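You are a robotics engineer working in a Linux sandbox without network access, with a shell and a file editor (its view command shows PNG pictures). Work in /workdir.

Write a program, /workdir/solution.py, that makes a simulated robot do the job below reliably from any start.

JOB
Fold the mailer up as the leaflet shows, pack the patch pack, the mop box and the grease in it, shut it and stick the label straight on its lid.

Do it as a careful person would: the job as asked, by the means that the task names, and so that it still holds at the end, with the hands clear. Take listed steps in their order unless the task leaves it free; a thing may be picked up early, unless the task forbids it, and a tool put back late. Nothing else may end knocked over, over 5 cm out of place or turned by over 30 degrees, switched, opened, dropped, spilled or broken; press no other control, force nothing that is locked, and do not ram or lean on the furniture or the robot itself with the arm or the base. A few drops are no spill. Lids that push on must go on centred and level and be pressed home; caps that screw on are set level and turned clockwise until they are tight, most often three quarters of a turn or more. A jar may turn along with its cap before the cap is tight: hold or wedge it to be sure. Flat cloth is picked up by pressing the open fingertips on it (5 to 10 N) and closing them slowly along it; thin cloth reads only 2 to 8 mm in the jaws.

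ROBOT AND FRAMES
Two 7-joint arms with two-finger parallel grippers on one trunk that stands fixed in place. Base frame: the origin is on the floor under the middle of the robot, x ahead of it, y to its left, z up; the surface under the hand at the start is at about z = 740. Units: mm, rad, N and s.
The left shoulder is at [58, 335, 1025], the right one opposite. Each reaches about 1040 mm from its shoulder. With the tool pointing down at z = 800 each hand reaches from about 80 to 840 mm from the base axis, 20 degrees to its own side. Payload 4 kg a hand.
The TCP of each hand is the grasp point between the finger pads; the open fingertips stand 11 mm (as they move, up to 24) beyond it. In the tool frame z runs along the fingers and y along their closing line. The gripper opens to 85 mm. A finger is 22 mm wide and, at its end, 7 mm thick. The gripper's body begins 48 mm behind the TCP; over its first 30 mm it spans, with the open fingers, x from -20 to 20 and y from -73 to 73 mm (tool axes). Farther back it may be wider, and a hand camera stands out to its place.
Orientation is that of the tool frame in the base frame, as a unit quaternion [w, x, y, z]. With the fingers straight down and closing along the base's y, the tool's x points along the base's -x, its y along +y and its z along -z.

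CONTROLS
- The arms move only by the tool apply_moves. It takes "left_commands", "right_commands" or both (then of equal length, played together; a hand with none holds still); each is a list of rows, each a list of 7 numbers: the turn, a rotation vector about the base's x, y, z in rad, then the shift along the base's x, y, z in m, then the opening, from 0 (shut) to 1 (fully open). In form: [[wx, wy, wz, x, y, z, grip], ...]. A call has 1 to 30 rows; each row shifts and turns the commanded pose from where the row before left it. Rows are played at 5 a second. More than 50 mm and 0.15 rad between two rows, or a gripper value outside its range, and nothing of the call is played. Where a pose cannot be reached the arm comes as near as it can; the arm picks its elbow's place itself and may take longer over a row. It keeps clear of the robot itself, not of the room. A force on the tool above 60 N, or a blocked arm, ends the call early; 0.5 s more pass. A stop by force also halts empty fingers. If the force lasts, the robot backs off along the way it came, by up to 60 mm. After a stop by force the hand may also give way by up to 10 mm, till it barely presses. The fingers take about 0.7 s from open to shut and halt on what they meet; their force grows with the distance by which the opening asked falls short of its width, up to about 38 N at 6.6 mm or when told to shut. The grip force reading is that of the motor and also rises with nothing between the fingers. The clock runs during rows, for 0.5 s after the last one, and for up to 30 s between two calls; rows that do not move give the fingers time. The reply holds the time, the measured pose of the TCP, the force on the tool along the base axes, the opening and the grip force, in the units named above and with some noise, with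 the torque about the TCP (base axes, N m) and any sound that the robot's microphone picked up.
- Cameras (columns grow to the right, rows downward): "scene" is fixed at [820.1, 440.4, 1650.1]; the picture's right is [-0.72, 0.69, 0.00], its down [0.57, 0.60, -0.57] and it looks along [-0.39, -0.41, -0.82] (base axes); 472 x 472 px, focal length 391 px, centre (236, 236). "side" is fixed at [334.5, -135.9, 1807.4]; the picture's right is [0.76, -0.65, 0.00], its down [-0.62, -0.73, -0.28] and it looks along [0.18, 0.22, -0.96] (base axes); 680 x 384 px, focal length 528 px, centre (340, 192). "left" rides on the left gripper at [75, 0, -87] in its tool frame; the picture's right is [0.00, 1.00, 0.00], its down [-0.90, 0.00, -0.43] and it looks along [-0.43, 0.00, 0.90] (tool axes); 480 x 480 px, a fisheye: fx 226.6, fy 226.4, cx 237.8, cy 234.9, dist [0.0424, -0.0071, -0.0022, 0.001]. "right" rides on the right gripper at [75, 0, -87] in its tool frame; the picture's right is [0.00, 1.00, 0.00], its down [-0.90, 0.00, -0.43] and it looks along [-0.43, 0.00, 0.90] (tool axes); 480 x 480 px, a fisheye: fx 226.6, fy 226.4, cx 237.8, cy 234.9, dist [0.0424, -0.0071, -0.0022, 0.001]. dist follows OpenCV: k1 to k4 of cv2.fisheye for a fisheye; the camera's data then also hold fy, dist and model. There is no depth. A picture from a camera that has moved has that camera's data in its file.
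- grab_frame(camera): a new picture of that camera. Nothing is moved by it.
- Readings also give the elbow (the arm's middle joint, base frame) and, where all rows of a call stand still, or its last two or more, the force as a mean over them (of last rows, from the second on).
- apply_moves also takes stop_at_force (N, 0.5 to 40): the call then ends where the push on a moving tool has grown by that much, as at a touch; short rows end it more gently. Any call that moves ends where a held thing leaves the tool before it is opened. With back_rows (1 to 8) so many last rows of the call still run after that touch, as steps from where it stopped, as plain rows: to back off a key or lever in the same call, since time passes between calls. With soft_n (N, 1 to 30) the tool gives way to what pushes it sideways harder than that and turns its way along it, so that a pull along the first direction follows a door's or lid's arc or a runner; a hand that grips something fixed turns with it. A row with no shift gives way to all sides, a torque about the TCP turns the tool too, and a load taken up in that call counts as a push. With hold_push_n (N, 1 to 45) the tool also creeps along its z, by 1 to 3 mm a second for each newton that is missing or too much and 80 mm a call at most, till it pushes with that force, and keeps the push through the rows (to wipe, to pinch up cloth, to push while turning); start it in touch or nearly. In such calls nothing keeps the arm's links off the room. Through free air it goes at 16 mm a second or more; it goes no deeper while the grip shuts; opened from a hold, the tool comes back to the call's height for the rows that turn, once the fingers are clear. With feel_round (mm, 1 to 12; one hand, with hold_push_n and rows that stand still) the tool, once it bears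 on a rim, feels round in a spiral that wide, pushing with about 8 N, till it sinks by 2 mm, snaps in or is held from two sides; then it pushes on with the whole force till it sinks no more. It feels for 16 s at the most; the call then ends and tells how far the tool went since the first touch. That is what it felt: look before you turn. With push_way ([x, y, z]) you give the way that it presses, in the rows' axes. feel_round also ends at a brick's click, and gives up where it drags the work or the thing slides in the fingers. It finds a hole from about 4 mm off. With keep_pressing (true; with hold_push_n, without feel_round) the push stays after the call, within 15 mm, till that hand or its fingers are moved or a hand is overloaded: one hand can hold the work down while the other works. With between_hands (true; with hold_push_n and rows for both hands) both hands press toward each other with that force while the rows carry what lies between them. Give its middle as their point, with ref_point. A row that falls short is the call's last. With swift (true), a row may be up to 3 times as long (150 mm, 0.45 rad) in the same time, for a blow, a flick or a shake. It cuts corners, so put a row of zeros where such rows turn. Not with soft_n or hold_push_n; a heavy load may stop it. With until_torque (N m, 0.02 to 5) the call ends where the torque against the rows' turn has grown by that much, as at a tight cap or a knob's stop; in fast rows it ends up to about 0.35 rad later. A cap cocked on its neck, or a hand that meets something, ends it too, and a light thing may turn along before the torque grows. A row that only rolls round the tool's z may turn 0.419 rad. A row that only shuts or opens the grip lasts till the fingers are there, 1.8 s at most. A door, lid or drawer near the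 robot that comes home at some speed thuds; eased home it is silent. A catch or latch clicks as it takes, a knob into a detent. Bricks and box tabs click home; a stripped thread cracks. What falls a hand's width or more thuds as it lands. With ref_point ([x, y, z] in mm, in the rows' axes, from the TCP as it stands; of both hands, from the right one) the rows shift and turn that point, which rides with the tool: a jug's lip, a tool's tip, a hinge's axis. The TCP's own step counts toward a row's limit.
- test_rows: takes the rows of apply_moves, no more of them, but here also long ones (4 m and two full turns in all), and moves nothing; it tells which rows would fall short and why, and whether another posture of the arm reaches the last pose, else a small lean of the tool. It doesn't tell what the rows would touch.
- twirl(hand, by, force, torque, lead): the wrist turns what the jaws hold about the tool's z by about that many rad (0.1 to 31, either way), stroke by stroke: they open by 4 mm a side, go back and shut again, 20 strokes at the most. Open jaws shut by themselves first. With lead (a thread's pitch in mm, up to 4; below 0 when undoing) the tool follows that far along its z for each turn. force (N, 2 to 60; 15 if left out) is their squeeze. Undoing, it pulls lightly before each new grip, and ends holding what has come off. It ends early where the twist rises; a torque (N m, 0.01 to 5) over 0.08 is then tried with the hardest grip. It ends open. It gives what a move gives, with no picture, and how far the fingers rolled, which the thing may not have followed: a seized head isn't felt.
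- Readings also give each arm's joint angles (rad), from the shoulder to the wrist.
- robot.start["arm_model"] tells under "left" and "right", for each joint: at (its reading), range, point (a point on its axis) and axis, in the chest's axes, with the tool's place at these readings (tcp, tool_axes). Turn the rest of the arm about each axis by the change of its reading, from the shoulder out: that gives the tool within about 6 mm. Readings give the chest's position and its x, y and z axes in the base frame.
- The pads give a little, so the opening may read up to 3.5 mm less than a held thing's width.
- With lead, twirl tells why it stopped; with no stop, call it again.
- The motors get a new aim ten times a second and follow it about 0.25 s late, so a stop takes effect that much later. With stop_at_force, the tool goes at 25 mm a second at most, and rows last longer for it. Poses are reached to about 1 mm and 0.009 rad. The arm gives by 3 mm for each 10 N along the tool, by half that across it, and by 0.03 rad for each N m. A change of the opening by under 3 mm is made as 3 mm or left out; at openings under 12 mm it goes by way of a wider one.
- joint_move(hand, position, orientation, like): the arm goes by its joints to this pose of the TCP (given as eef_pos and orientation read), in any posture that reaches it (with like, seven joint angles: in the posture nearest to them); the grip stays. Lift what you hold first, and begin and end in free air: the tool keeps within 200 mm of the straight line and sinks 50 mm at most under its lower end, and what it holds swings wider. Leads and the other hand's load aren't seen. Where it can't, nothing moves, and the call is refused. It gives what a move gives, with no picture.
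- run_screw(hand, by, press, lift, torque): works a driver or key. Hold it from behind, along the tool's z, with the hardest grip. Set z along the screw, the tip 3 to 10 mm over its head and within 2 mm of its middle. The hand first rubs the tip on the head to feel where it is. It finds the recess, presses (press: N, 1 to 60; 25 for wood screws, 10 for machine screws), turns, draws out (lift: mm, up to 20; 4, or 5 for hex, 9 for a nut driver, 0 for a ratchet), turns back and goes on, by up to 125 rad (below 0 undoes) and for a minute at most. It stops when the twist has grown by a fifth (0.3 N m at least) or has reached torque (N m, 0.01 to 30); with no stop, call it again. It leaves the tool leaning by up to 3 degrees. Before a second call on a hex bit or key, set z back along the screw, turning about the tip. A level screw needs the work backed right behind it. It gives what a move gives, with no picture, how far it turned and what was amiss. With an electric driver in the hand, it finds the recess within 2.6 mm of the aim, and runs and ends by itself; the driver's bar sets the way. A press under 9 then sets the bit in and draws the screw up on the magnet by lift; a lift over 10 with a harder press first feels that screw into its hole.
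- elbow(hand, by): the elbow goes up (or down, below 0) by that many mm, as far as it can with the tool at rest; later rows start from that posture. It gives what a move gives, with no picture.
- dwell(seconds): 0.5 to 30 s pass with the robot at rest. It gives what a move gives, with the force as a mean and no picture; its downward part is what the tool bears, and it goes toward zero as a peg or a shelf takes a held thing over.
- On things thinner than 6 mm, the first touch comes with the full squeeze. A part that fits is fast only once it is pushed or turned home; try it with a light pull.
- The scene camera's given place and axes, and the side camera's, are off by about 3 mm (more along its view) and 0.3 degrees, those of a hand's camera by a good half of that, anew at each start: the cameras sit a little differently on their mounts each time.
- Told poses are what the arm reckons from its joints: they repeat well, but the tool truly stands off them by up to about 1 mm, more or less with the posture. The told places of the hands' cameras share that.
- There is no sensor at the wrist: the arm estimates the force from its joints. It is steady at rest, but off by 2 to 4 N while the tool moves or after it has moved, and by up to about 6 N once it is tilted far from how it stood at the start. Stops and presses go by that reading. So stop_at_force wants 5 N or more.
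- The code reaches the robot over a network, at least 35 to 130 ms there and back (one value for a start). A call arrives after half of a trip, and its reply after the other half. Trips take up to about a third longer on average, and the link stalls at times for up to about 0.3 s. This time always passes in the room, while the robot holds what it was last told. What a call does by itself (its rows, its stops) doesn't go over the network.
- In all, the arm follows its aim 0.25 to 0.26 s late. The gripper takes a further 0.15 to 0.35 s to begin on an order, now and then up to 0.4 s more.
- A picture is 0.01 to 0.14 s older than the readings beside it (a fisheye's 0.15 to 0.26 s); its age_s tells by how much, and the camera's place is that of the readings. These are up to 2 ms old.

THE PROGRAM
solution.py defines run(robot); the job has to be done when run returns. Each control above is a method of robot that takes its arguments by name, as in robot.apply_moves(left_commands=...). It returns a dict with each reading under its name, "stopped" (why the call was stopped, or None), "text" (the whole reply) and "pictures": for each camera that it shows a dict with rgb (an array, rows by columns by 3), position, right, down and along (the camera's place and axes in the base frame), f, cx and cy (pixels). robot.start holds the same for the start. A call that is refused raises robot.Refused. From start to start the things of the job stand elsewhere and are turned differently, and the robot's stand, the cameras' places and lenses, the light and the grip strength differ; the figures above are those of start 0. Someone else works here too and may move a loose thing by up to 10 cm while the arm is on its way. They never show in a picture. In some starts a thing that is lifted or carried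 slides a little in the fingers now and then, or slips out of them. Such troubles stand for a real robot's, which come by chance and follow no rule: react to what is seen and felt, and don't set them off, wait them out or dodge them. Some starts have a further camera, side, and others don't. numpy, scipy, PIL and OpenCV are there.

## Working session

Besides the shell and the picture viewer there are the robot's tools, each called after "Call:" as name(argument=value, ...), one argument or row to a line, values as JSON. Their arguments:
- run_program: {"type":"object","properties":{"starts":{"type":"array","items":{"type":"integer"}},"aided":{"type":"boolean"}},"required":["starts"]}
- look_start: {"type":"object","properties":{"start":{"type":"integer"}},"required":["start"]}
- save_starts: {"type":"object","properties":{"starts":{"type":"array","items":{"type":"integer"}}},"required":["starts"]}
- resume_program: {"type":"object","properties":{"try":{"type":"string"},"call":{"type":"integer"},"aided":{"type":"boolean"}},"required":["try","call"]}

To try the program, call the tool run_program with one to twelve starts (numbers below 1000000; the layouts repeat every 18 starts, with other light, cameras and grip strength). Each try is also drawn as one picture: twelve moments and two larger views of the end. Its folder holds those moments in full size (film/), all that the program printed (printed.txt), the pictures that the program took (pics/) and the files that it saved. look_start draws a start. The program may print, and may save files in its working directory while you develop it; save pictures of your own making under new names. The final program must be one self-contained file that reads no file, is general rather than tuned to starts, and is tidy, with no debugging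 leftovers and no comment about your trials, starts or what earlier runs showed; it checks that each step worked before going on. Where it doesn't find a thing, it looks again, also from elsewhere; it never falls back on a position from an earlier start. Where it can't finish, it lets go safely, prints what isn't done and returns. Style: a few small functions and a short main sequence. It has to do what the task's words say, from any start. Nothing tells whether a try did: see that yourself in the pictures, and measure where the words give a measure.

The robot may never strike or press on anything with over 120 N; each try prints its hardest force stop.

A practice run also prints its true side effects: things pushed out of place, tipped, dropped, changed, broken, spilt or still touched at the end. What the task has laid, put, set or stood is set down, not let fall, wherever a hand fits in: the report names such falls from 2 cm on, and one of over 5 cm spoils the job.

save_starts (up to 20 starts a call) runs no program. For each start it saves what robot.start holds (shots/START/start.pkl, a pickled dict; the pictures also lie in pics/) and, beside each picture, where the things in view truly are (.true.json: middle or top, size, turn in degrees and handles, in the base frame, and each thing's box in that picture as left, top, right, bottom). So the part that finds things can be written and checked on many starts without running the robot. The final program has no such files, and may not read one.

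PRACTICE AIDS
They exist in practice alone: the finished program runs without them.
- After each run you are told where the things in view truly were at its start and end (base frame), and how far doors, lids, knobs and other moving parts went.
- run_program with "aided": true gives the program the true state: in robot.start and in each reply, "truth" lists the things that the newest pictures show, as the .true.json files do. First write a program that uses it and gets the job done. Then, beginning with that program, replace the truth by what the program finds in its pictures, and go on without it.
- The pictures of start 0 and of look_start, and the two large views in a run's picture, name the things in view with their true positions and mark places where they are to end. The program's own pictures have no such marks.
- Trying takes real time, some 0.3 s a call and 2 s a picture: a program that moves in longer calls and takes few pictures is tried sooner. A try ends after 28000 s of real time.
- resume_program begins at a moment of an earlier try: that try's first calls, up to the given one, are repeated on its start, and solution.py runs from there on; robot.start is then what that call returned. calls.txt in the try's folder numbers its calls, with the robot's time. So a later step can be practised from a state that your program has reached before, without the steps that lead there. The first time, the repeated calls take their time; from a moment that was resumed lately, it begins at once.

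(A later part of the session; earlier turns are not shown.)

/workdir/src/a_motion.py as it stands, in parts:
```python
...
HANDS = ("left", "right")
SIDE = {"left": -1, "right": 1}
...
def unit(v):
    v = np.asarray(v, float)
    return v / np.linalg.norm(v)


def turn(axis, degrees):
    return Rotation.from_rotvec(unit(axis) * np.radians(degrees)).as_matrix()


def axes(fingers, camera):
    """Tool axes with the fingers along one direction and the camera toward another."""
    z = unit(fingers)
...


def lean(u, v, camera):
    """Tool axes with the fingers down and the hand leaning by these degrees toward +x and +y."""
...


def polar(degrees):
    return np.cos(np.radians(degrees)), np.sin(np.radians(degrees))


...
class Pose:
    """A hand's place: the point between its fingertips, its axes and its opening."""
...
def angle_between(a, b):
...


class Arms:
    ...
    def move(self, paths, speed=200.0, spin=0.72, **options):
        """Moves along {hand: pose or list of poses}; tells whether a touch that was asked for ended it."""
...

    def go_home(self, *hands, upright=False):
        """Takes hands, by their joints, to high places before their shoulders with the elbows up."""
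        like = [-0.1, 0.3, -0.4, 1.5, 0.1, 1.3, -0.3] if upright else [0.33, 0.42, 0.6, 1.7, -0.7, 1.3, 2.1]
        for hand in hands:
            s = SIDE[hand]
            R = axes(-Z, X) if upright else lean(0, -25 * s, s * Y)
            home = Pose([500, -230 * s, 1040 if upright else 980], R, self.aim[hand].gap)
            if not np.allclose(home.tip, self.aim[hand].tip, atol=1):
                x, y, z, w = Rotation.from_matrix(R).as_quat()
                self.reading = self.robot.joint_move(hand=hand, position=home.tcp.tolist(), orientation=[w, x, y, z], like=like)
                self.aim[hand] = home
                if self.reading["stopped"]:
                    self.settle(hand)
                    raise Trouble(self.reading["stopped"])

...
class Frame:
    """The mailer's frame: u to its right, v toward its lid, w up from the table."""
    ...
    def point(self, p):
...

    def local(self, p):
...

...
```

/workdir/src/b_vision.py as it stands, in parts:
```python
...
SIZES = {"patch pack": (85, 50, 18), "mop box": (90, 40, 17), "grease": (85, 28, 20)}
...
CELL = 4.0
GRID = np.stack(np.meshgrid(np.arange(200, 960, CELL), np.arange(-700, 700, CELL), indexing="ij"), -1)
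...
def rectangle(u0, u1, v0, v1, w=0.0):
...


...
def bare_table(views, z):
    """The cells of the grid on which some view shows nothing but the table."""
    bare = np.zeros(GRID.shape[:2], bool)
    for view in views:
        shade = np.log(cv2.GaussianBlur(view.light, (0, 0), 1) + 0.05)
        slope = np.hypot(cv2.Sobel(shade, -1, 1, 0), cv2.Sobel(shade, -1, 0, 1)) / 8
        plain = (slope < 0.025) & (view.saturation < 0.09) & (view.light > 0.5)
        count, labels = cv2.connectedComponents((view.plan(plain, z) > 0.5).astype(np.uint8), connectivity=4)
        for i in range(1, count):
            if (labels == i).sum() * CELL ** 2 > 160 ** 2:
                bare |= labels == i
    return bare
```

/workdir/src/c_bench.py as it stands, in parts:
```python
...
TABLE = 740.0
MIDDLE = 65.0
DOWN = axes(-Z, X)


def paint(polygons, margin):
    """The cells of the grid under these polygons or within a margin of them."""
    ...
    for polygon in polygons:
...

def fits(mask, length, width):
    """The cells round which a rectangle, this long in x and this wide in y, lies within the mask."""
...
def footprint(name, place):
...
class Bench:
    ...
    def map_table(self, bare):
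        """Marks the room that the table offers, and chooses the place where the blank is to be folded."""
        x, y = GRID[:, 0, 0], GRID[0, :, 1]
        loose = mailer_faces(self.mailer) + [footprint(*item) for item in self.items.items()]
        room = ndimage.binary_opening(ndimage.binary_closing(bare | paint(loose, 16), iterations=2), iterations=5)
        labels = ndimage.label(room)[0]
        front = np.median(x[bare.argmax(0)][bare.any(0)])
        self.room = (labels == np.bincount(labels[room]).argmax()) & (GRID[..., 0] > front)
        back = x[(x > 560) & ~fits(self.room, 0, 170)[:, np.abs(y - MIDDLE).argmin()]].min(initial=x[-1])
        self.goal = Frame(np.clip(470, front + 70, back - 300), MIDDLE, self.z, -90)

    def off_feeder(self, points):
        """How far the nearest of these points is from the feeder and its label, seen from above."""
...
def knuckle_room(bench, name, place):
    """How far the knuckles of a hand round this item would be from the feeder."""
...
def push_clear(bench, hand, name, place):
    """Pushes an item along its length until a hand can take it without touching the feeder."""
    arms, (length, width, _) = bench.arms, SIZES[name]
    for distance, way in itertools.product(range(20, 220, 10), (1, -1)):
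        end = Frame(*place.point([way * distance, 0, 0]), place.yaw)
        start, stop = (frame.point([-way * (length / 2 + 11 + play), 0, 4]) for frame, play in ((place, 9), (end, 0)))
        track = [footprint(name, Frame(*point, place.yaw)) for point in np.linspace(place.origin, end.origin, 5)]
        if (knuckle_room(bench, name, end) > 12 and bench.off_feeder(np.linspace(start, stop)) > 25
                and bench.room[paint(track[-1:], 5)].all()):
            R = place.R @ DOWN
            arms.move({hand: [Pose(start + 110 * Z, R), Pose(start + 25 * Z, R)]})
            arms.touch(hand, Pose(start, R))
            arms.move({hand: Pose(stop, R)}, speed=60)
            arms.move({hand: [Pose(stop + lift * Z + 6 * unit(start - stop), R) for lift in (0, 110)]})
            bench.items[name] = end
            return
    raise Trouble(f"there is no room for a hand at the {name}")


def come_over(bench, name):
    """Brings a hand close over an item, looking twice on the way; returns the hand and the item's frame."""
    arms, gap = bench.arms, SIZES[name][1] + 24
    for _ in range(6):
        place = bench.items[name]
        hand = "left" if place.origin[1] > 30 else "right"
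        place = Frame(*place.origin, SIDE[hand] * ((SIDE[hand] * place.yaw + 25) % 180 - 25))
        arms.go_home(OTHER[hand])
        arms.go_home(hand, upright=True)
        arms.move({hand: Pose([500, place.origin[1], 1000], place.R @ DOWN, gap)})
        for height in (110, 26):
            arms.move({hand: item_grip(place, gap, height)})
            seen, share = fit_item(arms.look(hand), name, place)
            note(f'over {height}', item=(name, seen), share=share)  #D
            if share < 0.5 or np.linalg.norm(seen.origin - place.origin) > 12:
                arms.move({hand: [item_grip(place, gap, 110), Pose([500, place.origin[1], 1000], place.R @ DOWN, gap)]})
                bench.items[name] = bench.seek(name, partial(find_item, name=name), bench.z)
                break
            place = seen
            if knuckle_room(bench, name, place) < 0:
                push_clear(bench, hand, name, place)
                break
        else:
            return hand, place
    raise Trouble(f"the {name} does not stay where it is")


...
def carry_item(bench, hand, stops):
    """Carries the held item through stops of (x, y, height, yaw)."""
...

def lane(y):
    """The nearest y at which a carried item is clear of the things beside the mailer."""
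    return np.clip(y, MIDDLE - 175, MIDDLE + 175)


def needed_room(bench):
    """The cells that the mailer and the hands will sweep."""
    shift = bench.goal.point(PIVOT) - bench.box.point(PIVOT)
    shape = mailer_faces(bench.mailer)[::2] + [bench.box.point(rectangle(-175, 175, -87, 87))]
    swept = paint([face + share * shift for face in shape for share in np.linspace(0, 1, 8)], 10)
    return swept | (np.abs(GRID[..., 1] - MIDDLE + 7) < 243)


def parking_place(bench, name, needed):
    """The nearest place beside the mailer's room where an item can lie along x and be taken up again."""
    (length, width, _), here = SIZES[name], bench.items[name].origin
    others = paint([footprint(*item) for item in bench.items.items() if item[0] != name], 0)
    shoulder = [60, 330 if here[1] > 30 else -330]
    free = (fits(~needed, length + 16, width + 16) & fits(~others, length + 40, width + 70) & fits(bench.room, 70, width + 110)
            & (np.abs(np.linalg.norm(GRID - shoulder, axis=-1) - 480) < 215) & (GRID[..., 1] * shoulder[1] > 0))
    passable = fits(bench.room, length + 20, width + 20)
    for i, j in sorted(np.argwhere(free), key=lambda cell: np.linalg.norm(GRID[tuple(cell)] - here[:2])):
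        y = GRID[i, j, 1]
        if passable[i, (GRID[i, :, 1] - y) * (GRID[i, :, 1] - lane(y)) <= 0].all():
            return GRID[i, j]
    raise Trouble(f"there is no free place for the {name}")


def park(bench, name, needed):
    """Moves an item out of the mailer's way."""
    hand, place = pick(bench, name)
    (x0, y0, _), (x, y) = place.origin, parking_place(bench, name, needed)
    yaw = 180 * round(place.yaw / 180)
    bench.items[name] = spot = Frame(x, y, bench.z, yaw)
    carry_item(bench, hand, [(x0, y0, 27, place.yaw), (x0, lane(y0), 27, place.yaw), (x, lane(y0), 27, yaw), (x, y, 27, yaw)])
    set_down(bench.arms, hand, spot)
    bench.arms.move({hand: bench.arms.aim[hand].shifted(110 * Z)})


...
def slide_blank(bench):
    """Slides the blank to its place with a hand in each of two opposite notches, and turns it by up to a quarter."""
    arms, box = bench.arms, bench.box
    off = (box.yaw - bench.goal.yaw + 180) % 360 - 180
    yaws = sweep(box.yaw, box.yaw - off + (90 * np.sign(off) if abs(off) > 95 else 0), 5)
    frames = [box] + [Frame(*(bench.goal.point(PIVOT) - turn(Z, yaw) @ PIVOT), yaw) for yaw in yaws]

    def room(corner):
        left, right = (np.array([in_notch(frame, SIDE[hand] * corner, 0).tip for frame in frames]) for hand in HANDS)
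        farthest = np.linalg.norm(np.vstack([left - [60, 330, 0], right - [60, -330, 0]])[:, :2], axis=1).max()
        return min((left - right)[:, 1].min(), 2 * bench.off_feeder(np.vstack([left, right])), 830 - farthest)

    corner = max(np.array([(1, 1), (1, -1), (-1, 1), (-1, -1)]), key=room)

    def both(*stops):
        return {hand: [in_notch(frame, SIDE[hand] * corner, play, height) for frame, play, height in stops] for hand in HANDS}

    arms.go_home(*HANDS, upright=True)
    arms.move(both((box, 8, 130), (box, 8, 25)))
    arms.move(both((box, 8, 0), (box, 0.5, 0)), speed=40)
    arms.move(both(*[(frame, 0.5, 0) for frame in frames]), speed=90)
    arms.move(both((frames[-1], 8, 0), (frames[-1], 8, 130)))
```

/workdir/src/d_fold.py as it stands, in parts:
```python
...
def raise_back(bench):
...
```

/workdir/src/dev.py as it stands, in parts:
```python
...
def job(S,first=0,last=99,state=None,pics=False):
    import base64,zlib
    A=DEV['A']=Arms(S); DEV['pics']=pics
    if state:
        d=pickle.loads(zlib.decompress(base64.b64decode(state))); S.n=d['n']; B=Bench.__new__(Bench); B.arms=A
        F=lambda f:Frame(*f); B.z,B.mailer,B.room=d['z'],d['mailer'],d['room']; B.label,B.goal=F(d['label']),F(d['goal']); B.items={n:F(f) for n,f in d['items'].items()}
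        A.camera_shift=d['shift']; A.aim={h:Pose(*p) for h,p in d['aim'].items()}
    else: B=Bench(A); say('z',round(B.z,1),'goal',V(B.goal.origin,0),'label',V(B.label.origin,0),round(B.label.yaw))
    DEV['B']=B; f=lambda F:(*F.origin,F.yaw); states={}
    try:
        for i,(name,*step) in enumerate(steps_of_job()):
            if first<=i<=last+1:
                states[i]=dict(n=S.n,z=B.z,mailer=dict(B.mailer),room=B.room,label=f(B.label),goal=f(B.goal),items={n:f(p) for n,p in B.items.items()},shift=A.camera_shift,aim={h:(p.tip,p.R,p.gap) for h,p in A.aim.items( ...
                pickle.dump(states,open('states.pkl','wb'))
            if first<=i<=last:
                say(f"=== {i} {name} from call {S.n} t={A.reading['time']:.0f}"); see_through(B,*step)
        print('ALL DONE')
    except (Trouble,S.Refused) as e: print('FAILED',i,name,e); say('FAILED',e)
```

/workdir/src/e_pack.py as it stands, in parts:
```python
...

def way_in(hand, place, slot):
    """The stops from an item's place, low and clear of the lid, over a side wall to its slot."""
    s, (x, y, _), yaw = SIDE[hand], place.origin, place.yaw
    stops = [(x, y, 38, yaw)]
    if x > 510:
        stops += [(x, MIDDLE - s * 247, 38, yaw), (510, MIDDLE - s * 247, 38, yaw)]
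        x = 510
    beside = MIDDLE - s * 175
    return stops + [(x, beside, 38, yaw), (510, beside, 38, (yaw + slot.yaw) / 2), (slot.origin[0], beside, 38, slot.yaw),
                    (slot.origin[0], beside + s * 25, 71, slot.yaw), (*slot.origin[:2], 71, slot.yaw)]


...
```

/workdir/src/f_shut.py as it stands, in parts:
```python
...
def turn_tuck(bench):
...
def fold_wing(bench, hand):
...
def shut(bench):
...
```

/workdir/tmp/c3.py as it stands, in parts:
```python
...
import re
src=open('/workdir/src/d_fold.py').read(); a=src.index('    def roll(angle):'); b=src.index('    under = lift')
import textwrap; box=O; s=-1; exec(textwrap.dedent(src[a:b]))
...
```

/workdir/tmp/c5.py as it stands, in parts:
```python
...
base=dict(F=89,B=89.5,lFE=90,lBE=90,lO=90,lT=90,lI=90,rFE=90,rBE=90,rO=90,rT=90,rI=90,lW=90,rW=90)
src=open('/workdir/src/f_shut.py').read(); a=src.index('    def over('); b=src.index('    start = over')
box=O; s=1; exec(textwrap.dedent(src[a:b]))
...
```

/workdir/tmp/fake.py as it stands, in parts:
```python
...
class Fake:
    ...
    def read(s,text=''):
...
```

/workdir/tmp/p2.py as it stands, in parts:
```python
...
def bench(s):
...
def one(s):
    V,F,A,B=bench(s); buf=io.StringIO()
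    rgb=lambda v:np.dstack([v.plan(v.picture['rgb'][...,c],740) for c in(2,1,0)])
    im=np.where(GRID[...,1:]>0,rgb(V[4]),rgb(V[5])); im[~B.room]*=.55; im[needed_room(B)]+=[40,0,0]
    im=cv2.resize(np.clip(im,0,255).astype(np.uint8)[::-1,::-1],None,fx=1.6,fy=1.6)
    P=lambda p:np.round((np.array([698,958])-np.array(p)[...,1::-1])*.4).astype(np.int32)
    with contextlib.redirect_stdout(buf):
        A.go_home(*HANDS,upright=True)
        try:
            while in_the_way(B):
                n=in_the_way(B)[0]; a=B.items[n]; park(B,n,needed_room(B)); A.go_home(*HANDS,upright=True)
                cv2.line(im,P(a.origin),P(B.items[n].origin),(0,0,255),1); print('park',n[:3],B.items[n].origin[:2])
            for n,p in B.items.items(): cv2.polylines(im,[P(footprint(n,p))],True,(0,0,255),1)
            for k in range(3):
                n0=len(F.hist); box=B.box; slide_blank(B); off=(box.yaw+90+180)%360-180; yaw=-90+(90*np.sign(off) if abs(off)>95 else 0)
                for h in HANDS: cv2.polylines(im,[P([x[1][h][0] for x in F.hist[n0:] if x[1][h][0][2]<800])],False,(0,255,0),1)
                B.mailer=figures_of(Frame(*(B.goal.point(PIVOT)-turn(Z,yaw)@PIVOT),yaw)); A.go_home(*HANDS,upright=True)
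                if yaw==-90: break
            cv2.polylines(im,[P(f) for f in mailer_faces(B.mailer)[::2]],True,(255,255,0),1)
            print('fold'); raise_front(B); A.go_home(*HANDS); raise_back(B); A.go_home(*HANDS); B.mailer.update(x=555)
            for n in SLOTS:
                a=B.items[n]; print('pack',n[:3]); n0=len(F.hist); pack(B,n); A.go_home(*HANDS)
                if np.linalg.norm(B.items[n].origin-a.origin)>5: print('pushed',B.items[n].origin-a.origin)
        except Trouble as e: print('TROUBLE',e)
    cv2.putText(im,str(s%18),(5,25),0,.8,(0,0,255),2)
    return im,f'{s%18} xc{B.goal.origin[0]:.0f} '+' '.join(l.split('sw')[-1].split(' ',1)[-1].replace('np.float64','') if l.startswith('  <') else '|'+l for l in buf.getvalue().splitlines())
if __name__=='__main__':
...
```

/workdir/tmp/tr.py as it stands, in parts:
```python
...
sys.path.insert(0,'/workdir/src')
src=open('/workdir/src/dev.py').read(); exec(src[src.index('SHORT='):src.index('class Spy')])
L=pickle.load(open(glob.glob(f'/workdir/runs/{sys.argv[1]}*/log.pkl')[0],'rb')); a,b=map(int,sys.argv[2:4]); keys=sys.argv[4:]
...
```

View /workdir/tmp/a.png

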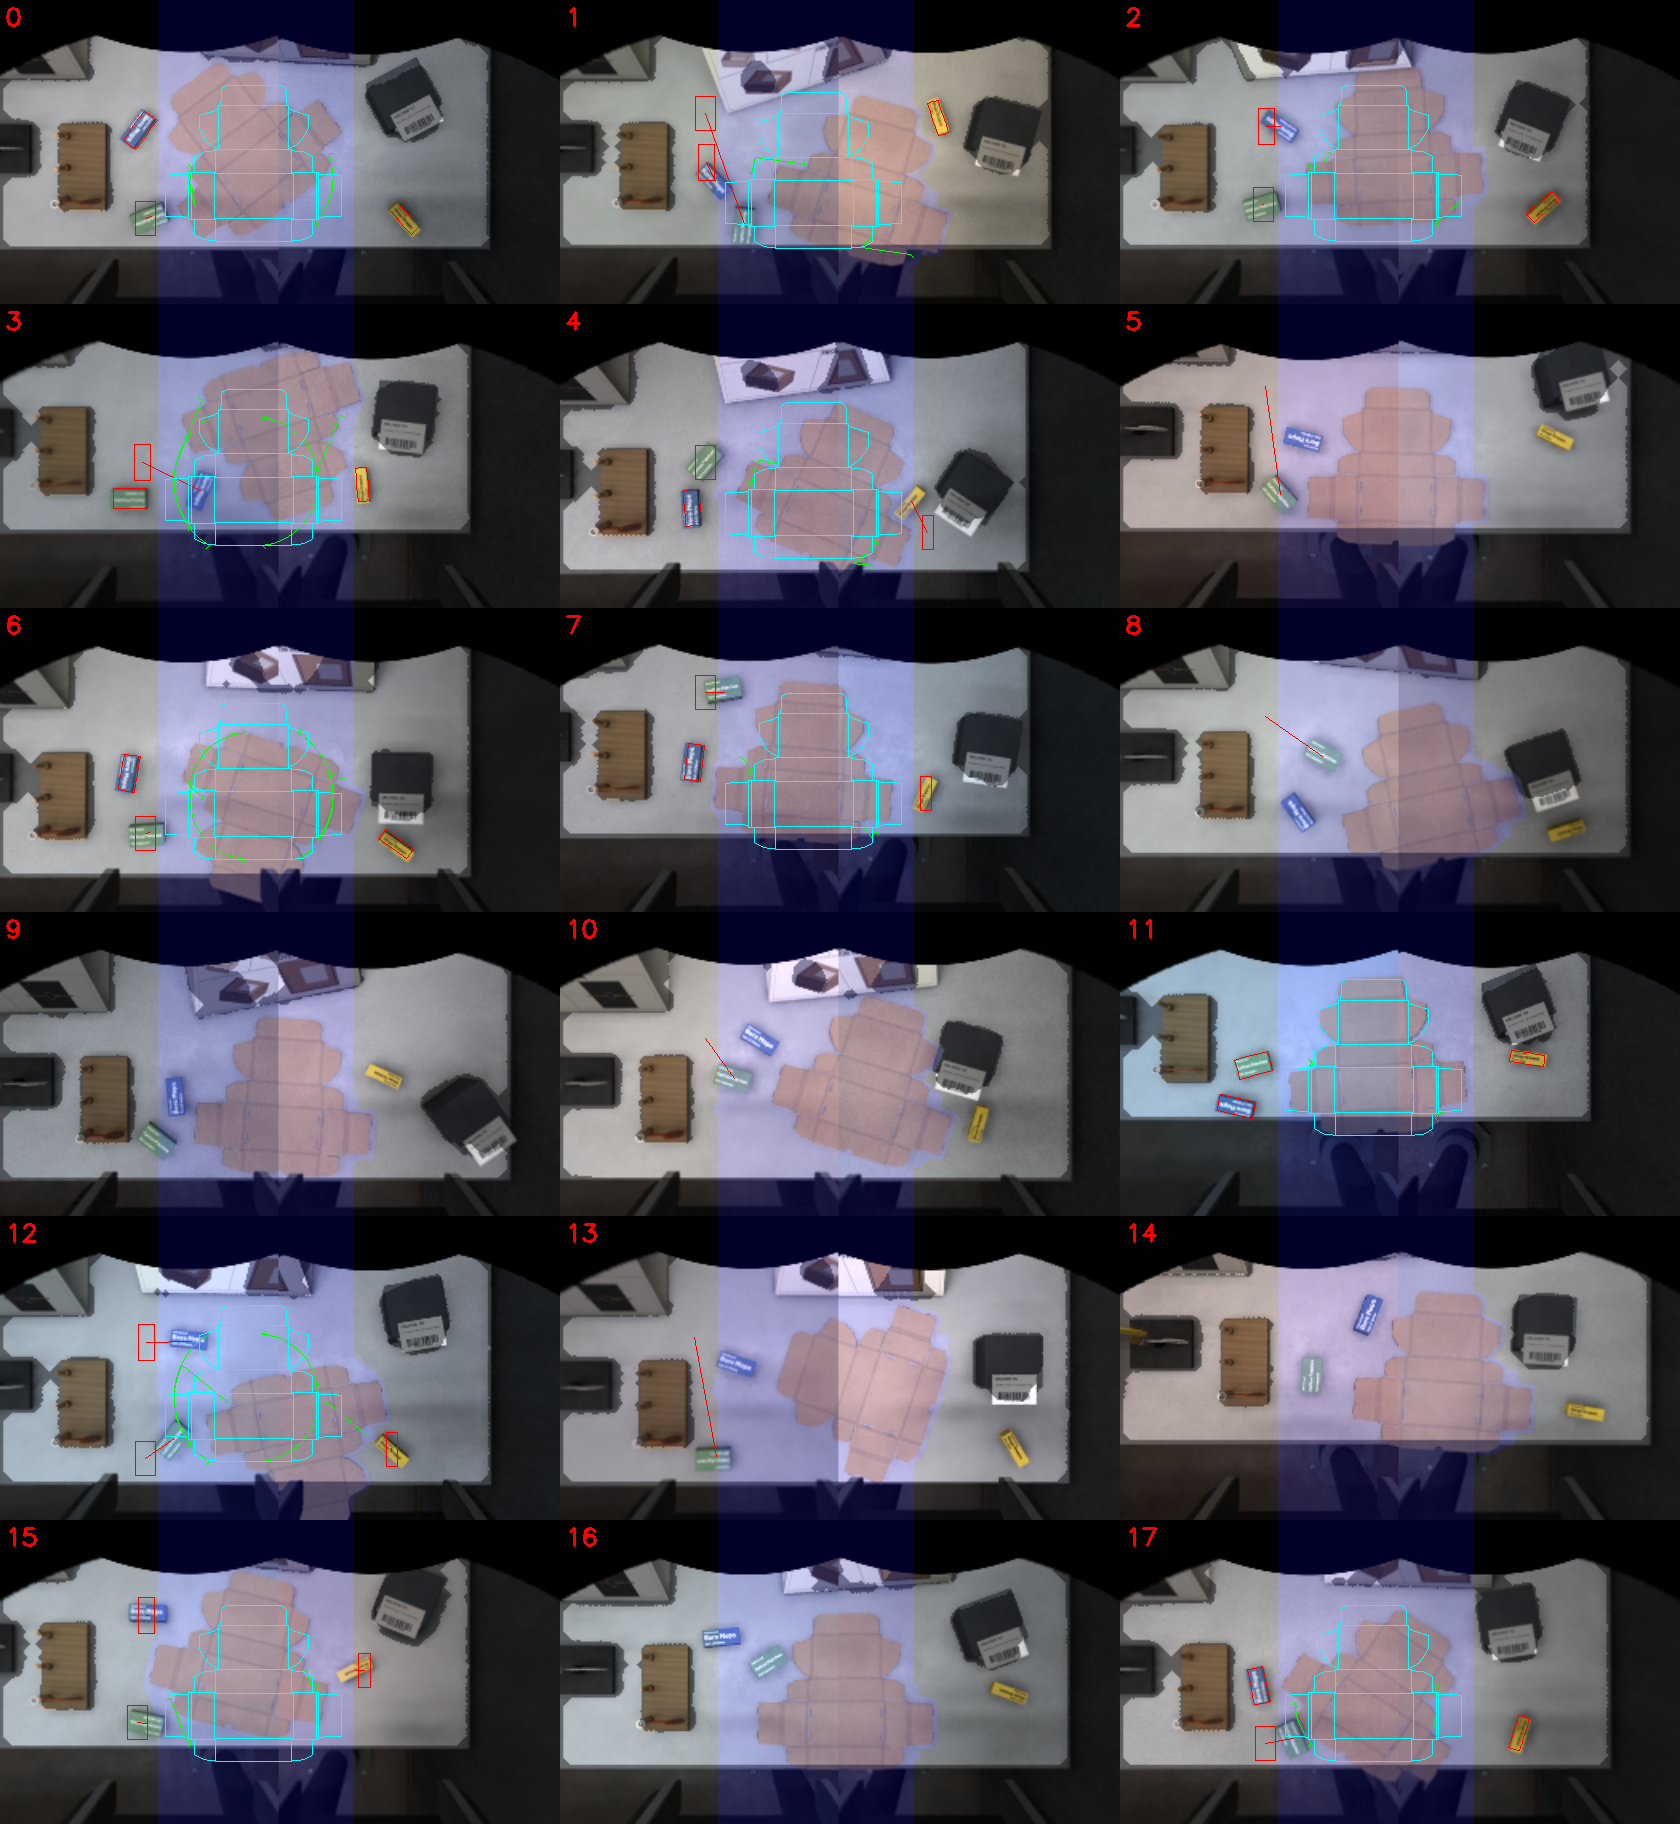

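```bash
cd /workdir && python3 - <<'E'
def sub(p,*pairs):
    s=open(p).read()
    for a,b in zip(pairs[::2],pairs[1::2]):
        assert a in s,(p,a); s=s.replace(a,b)
    open(p,'w').write(s)
open('tmp/ed.py','w').write('''def sub(p,*pairs):
    p='/workdir/src/'+p if '/' not in p else p
    s=open(p).read()
    for a,b in zip(pairs[::2],pairs[1::2]):
        assert a in s,(p,a); s=s.replace(a,b)
    open(p,'w').write(s)
''')
sub('src/b_vision.py','if (labels == i).sum() * CELL ** 2 > 160 ** 2:','if (labels == i).sum() * CELL ** 2 > 160 ** 2 and GRID[labels == i][:, 0].min() < 560:')
sub('src/a_motion.py','''    def go_home(self, *hands, upright=False):
        """Takes hands, by their joints, to high places before their shoulders with the elbows up."""
        like = [-0.1, 0.3, -0.4, 1.5, 0.1, 1.3, -0.3] if upright else [0.33, 0.42, 0.6, 1.7, -0.7, 1.3, 2.1]
        for hand in hands:
            s = SIDE[hand]
            R = axes(-Z, X) if upright else lean(0, -25 * s, s * Y)
            home = Pose([500, -230 * s, 1040 if upright else 980], R, self.aim[hand].gap)
            if not np.allclose(home.tip, self.aim[hand].tip, atol=1):
''','''    def go_home(self, *hands, upright=False, yaw=0.0):
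        """Takes hands, by their joints, to high places before their shoulders with the elbows up."""
        for hand in hands:
            s, now = SIDE[hand], self.aim[hand]
            R = turn(Z, yaw) @ DOWN if upright else lean(0, -25 * s, s * Y)
            like = [-0.1, 0.3, -0.4, 1.5, 0.1, 1.3, np.radians(s * yaw) - 0.3] if upright else [0.33, 0.42, 0.6, 1.7, -0.7, 1.3, 2.1]
            home = Pose([500, -230 * s, 1040 if upright else 980], R, now.gap)
            if not np.allclose(home.tip, now.tip, atol=1) or angle_between(R, now.R) > 0.02:
''','''def polar(degrees):''','''DOWN = axes(-Z, X)


def polar(degrees):''')
sub('src/c_bench.py','''MIDDLE = 65.0
DOWN = axes(-Z, X)
''','',
'''        back = x[(x > 560) & ~fits(self.room, 0, 170)[:, np.abs(y - MIDDLE).argmin()]].min(initial=x[-1])
        self.goal = Frame(np.clip(470, front + 70, back - 300), MIDDLE, self.z, -90)
''','''        self.middle = np.clip(self.label.point(rectangle(-60, 60, -30, 112))[:, 1].max() + 275, 0, 65)
        back = x[(x > 560) & ~fits(self.room, 0, 170)[:, np.abs(y - self.middle).argmin()]].min(initial=x[-1])
        self.goal = Frame(np.clip(470, front + 70, back - 300), self.middle, self.z, -90)
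''',
'''    arms, (length, width, _) = bench.arms, SIZES[name]
    for distance''','''    arms, (length, width, _) = bench.arms, SIZES[name]
    away = -np.sign(place.local(bench.label.point([0, 41, 0]))[1])
    R = place.R @ lean(0, 15 * away, -away * Y)
    for distance''',
'''frame.point([-way * (length / 2 + 11 + play), 0, 4]) for frame, play in ((place, 9), (end, 0)))
        track = [footprint(name, Frame(*point, place.yaw)) for point in np.linspace(place.origin, end.origin, 5)]
        if (knuckle_room(bench, name, end) > 12 and bench.off_feeder(np.linspace(start, stop)) > 25
                and bench.room[paint(track[-1:], 5)].all()):
            R = place.R @ DOWN
            arms.move({hand: [Pose(start + 110 * Z, R), Pose(start + 25 * Z, R)]})
''','''frame.point([-way * (length / 2 + 12 + play), 0, 6]) for frame, play in ((place, 9), (end, 0)))
        knuckles = np.linspace(start + 55 * unit(start - stop), stop + 55 * unit(stop - start)) - 70 * R[:, 2]
        if knuckle_room(bench, name, end) > 12 and bench.off_feeder(knuckles) > 24 and bench.room[paint([footprint(name, end)], 5)].all():
            arms.move({hand: [Pose(start + 110 * Z, R), Pose(start + 25 * Z, R)]})
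''',
'''arms.go_home(hand, upright=True)
        arms.move({hand: Pose([500''','''arms.go_home(hand, upright=True, yaw=place.yaw)
        arms.move({hand: Pose([500''',
'def lane(y):','def lane(bench, y):','np.clip(y, MIDDLE - 175, MIDDLE + 175)','np.clip(y, bench.middle - 175, bench.middle + 175)',
'GRID[..., 1] - MIDDLE + 7','GRID[..., 1] - bench.middle + 7','lane(y))','lane(bench, y))',
'''    carry_item(bench, hand, [(x0, y0, 27, place.yaw), (x0, lane(y0), 27, place.yaw), (x, lane(y0), 27, yaw), (x, y, 27, yaw)])''',
'''    by = lane(bench, y0)
    carry_item(bench, hand, [(x0, y0, 27, place.yaw), (x0, by, 27, place.yaw), (x, by, 27, yaw), (x, y, 27, yaw)])''',
'(box, 8, 130), (box, 8, 25)','(box, 8, 90), (box, 8, 25)','(frames[-1], 8, 130)','(frames[-1], 8, 90)')
sub('src/d_fold.py','MIDDLE','bench.middle'); sub('src/f_shut.py','MIDDLE','bench.middle')
sub('src/e_pack.py','def way_in(hand, place, slot)','def way_in(bench, hand, place, slot)','MIDDLE','bench.middle','way_in(hand,','way_in(bench, hand,')
sub('src/dev.py',"B.z,B.mailer,B.room=d['z'],d['mailer'],d['room'];","B.z,B.mailer,B.room=d['z'],d['mailer'],d['room']; B.middle=d['goal'][1];")
sub('tmp/p2.py',"raise_back(B); A.go_home(*HANDS); B.mailer.update(x=555)","raise_back(B)\n            for f,h in((fold_ears,'right'),(fold_ears,'left'),(fold_side,'left'),(fold_side,'right')): print(f.__name__[5]+h[0]); f(B,h)\n            A.go_home(*HANDS)",
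"        except Trouble as e","            print('tuck'); turn_tuck(B); print('wl'); fold_wing(B,'left'); print('wr'); fold_wing(B,'right'); A.go_home(*HANDS); print('shut'); shut(B)\n        except Trouble as e",
"xc{B.goal.origin[0]:.0f}","{B.goal.origin[:2].round()} edge{GRID[B.room][:,1].min()}")
E
cd tmp; time python3 p2.py | sed -E 's/(wall=-[0-9]+)\.[0-9]+/\1/g; s/(wall=-[0-9]+ )(wall=-[0-9]+ )+/\1\2/g'
```

```text
0 [470.  59.] edge-524.0 |park pat [416. 328.] |fold |er llim=((0.08), 7) llim=((0.09), 7) llim=((0.14), 7) |el llim=((0.14), 6) |sl llim=((0.05), 4) llim=((0.09), 4) |sr rlim=((0.14), 4) |pack pat |pack mop |pack gre |tuck llim=((0.11), 6) llim=((0.14), 6) llim=((0.13), 6) llim=((0.09), 6) |wl |wr |shut
1 [440.   0.] edge-524.0 |park pat [620. 268.] |park gre [ 740. -276.] |fold |er llim=((0.06), 7) llim=((0.07), 7) llim=((0.12), 7) wall=-435 wall=-402 |el |sl llim=((0.05), 4) llim=((0.09), 4) |sr rlim=((0.07), 4) rlim=((0.12), 4) |pack pat |pack mop |pack gre wall=-411 wall=-424 |tuck wall=-409 |wl wall=-409 |wr wall=-450 wall=-403 |shut
2 [470.  44.] edge-468.0 |park mop [644. 308.] |fold |er llim=((0.1), 7) llim=((0.11), 7) |el |sl llim=((0.04), 4) llim=((0.09), 4) |sr rlim=((0.12), 4) |pack pat |pack mop |pack gre |tuck llim=((0.12), 6) llim=((0.11), 6) |wl |wr wall=-407 |shut
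3 [470.  46.] edge-476.0 |park mop [564. 324.] |park gre [ 508. -228.] |fold |er llim=((0.1), 7) llim=((0.1), 7) |el |sl llim=((0.05), 4) llim=((0.09), 4) |sr rlim=((0.12), 4) |pack pat |pack mop |pack gre |tuck llim=((0.12), 6) llim=((0.11), 6) |wl |wr wall=-404 |shut
4 [428.  50.] edge-464.0 |park gre [ 384. -228.] |fold |er llim=((0.01), 7) ljump=-0.46 llim=((0.01), 7) llim=((0.05), 7) |el |sl llim=((0.05), 4) llim=((0.09), 4) |sr rlim=((0.13), 4) |pack pat |pack mop |pack gre |TROUBLE there is no room for a hand at the grease
5 [470.   0.] edge-568.0 |park mop [616. 264.] |fold |er wall=-435 wall=-402 |el |sl llim=((0.05), 4) llim=((0.09), 4) |sr rlim=((0.07), 4) rlim=((0.12), 4) |pack pat |pack mop |pack gre wall=-400 wall=-455 |pushed [-39.5 -80.9   0. ] |tuck wall=-409 |wl wall=-409 |wr wall=-450 wall=-403 |shut
6 [444.  45.] edge-472.0 |park pat [396. 324.] |fold |er llim=((0.01), 7) llim=((0.01), 7) llim=((0.07), 7) |el |sl llim=((0.04), 4) llim=((0.09), 4) |sr rlim=((0.12), 4) |pack pat |pack mop |pack gre rj6=0.12 rlim=((0.07), 4) rj6=0.01 rlim=((0.09), 4) rj6=0.0 |pushed [-22.9 -32.8   0. ] |tuck llim=((0.12), 6) llim=((0.11), 6) |wl |wr wall=-406 |shut
7 [470.   0.] edge-472.0 |park gre [ 496. -276.] |fold |er wall=-435 wall=-402 |el |sl llim=((0.05), 4) llim=((0.09), 4) |sr rlim=((0.07), 4) rlim=((0.12), 4) |pack pat |pack mop |pack gre |TROUBLE there is no room for a hand at the grease
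8 [470.  10.] edge-568.0 |park pat [588. 280.] |park mop [448. 276.] |fold |er wall=-426 wall=-408 |el |sl llim=((0.05), 4) llim=((0.09), 4) |sr rlim=((0.08), 4) rlim=((0.12), 4) |pack pat |pack mop |pack gre wall=-413 wall=-411 rlim=((0.07), 4) rj6=0.03 wall=-416 rlim=((0.05), 4) wall=-438 rlim=((0.07), 4) rj6=0.01 wall=-490 rj6=0.05 wall=-488 wall=-489 |pushed [ 27.8 -85.6   0. ] |tuck |wl |wr wall=-441 wall=-426 |shut
9 [416.   0.] edge-568.0 |park gre [ 548. -276.] |fold rlim=((0.14), 4) |er llim=((0.02), 7) llim=((0.02), 7) llim=((0.06), 7) wall=-435 wall=-402 |el |sl llim=((0.05), 4) llim=((0.09), 4) |sr rlim=((0.07), 4) rlim=((0.12), 4) |pack pat |pack mop |pack gre wall=-420 wall=-423 |tuck wall=-409 |wl wall=-409 |wr wall=-450 wall=-403 |shut
10 [436.  53.] edge-572.0 |park pat [640. 324.] llim=((0.12), 7) llim=((0.13), 7) llim=((0.13), 7) llim=((0.09), 7) |park mop [752. 320.] |fold |er llim=((0.0), 7) llim=((0.0), 7) llim=((0.05), 7) |el llim=((0.14), 6) |sl llim=((0.05), 4) llim=((0.09), 4) |sr rlim=((0.13), 4) |pack pat |pack mop |pack gre |tuck llim=((0.11), 6) llim=((0.14), 6) llim=((0.1), 6) |wl |wr |shut
11 [514.  65.] edge-472.0 |fold |er |el llim=((0.13), 6) |sl llim=((0.05), 4) llim=((0.09), 4) |sr |pack pat |pack mop |pack gre wall=-408 wall=-416 |pushed [-14.1 -88.9   0. ] |tuck llim=((0.1), 6) llim=((0.14), 6) llim=((0.12), 6) llim=((0.08), 6) |wl |wr |shut
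12 [452.  23.] edge-528.0 |park pat [400. 292.] |park mop [644. 288.] |park gre [ 376. -280.] |fold |er llim=((0.07), 7) llim=((0.07), 7) llim=((0.13), 7) wall=-413 wall=-406 |el |sl llim=((0.05), 4) llim=((0.09), 4) |sr rlim=((0.09), 4) rlim=((0.14), 4) |pack pat |pack mop |pack gre wall=-403 wall=-407 |tuck llim=((0.14), 6) |wl |wr wall=-428 wall=-413 |shut
13 [460.   0.] edge-580.0 |park mop [588. 272.] |fold |er llim=((0.13), 7) llim=((0.13), 7) wall=-435 wall=-402 |el |sl llim=((0.05), 4) llim=((0.09), 4) |sr rlim=((0.07), 4) rlim=((0.12), 4) |pack pat |pack mop |pack gre wall=-433 wall=-428 |tuck wall=-409 |wl wall=-409 |wr wall=-450 wall=-403 |shut
14 [470.   0.] edge-624.0 |park pat [744. 268.] |TROUBLE there is no free place for the mop box
15 [470.  53.] edge-476.0 |park pat [452. 352.] |park mop [720. 328.] |park gre [ 584. -224.] |fold |er llim=((0.09), 7) llim=((0.09), 7) |el llim=((0.14), 6) |sl llim=((0.05), 4) llim=((0.09), 4) |sr rlim=((0.13), 4) |pack pat |pack mop |pack gre |tuck llim=((0.11), 6) llim=((0.14), 6) llim=((0.1), 6) |wl |wr |shut
16 [470.   0.] edge-568.0 |park pat [572. 268.] |fold |er wall=-435 wall=-402 |el |sl llim=((0.05), 4) llim=((0.09), 4) |sr rlim=((0.07), 4) rlim=((0.12), 4) |pack pat |pack mop |pack gre wall=-419 wall=-447 |pushed [-13.7 -37.6   0. ] |tuck wall=-409 |wl wall=-409 |wr wall=-450 wall=-403 |shut
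17 [470.  65.] edge-520.0 |park pat [400. 336.] |fold |er llim=((0.08), 7) llim=((0.08), 7) llim=((0.13), 7) |el llim=((0.13), 6) |sl llim=((0.05), 4) llim=((0.09), 4) |sr |pack pat |pack mop |pack gre |tuck llim=((0.1), 6) llim=((0.14), 6) llim=((0.12), 6) llim=((0.08), 6) |wl |wr |shut
real	0m56.725s
user	1m43.018s
sys	0m0.414s
```

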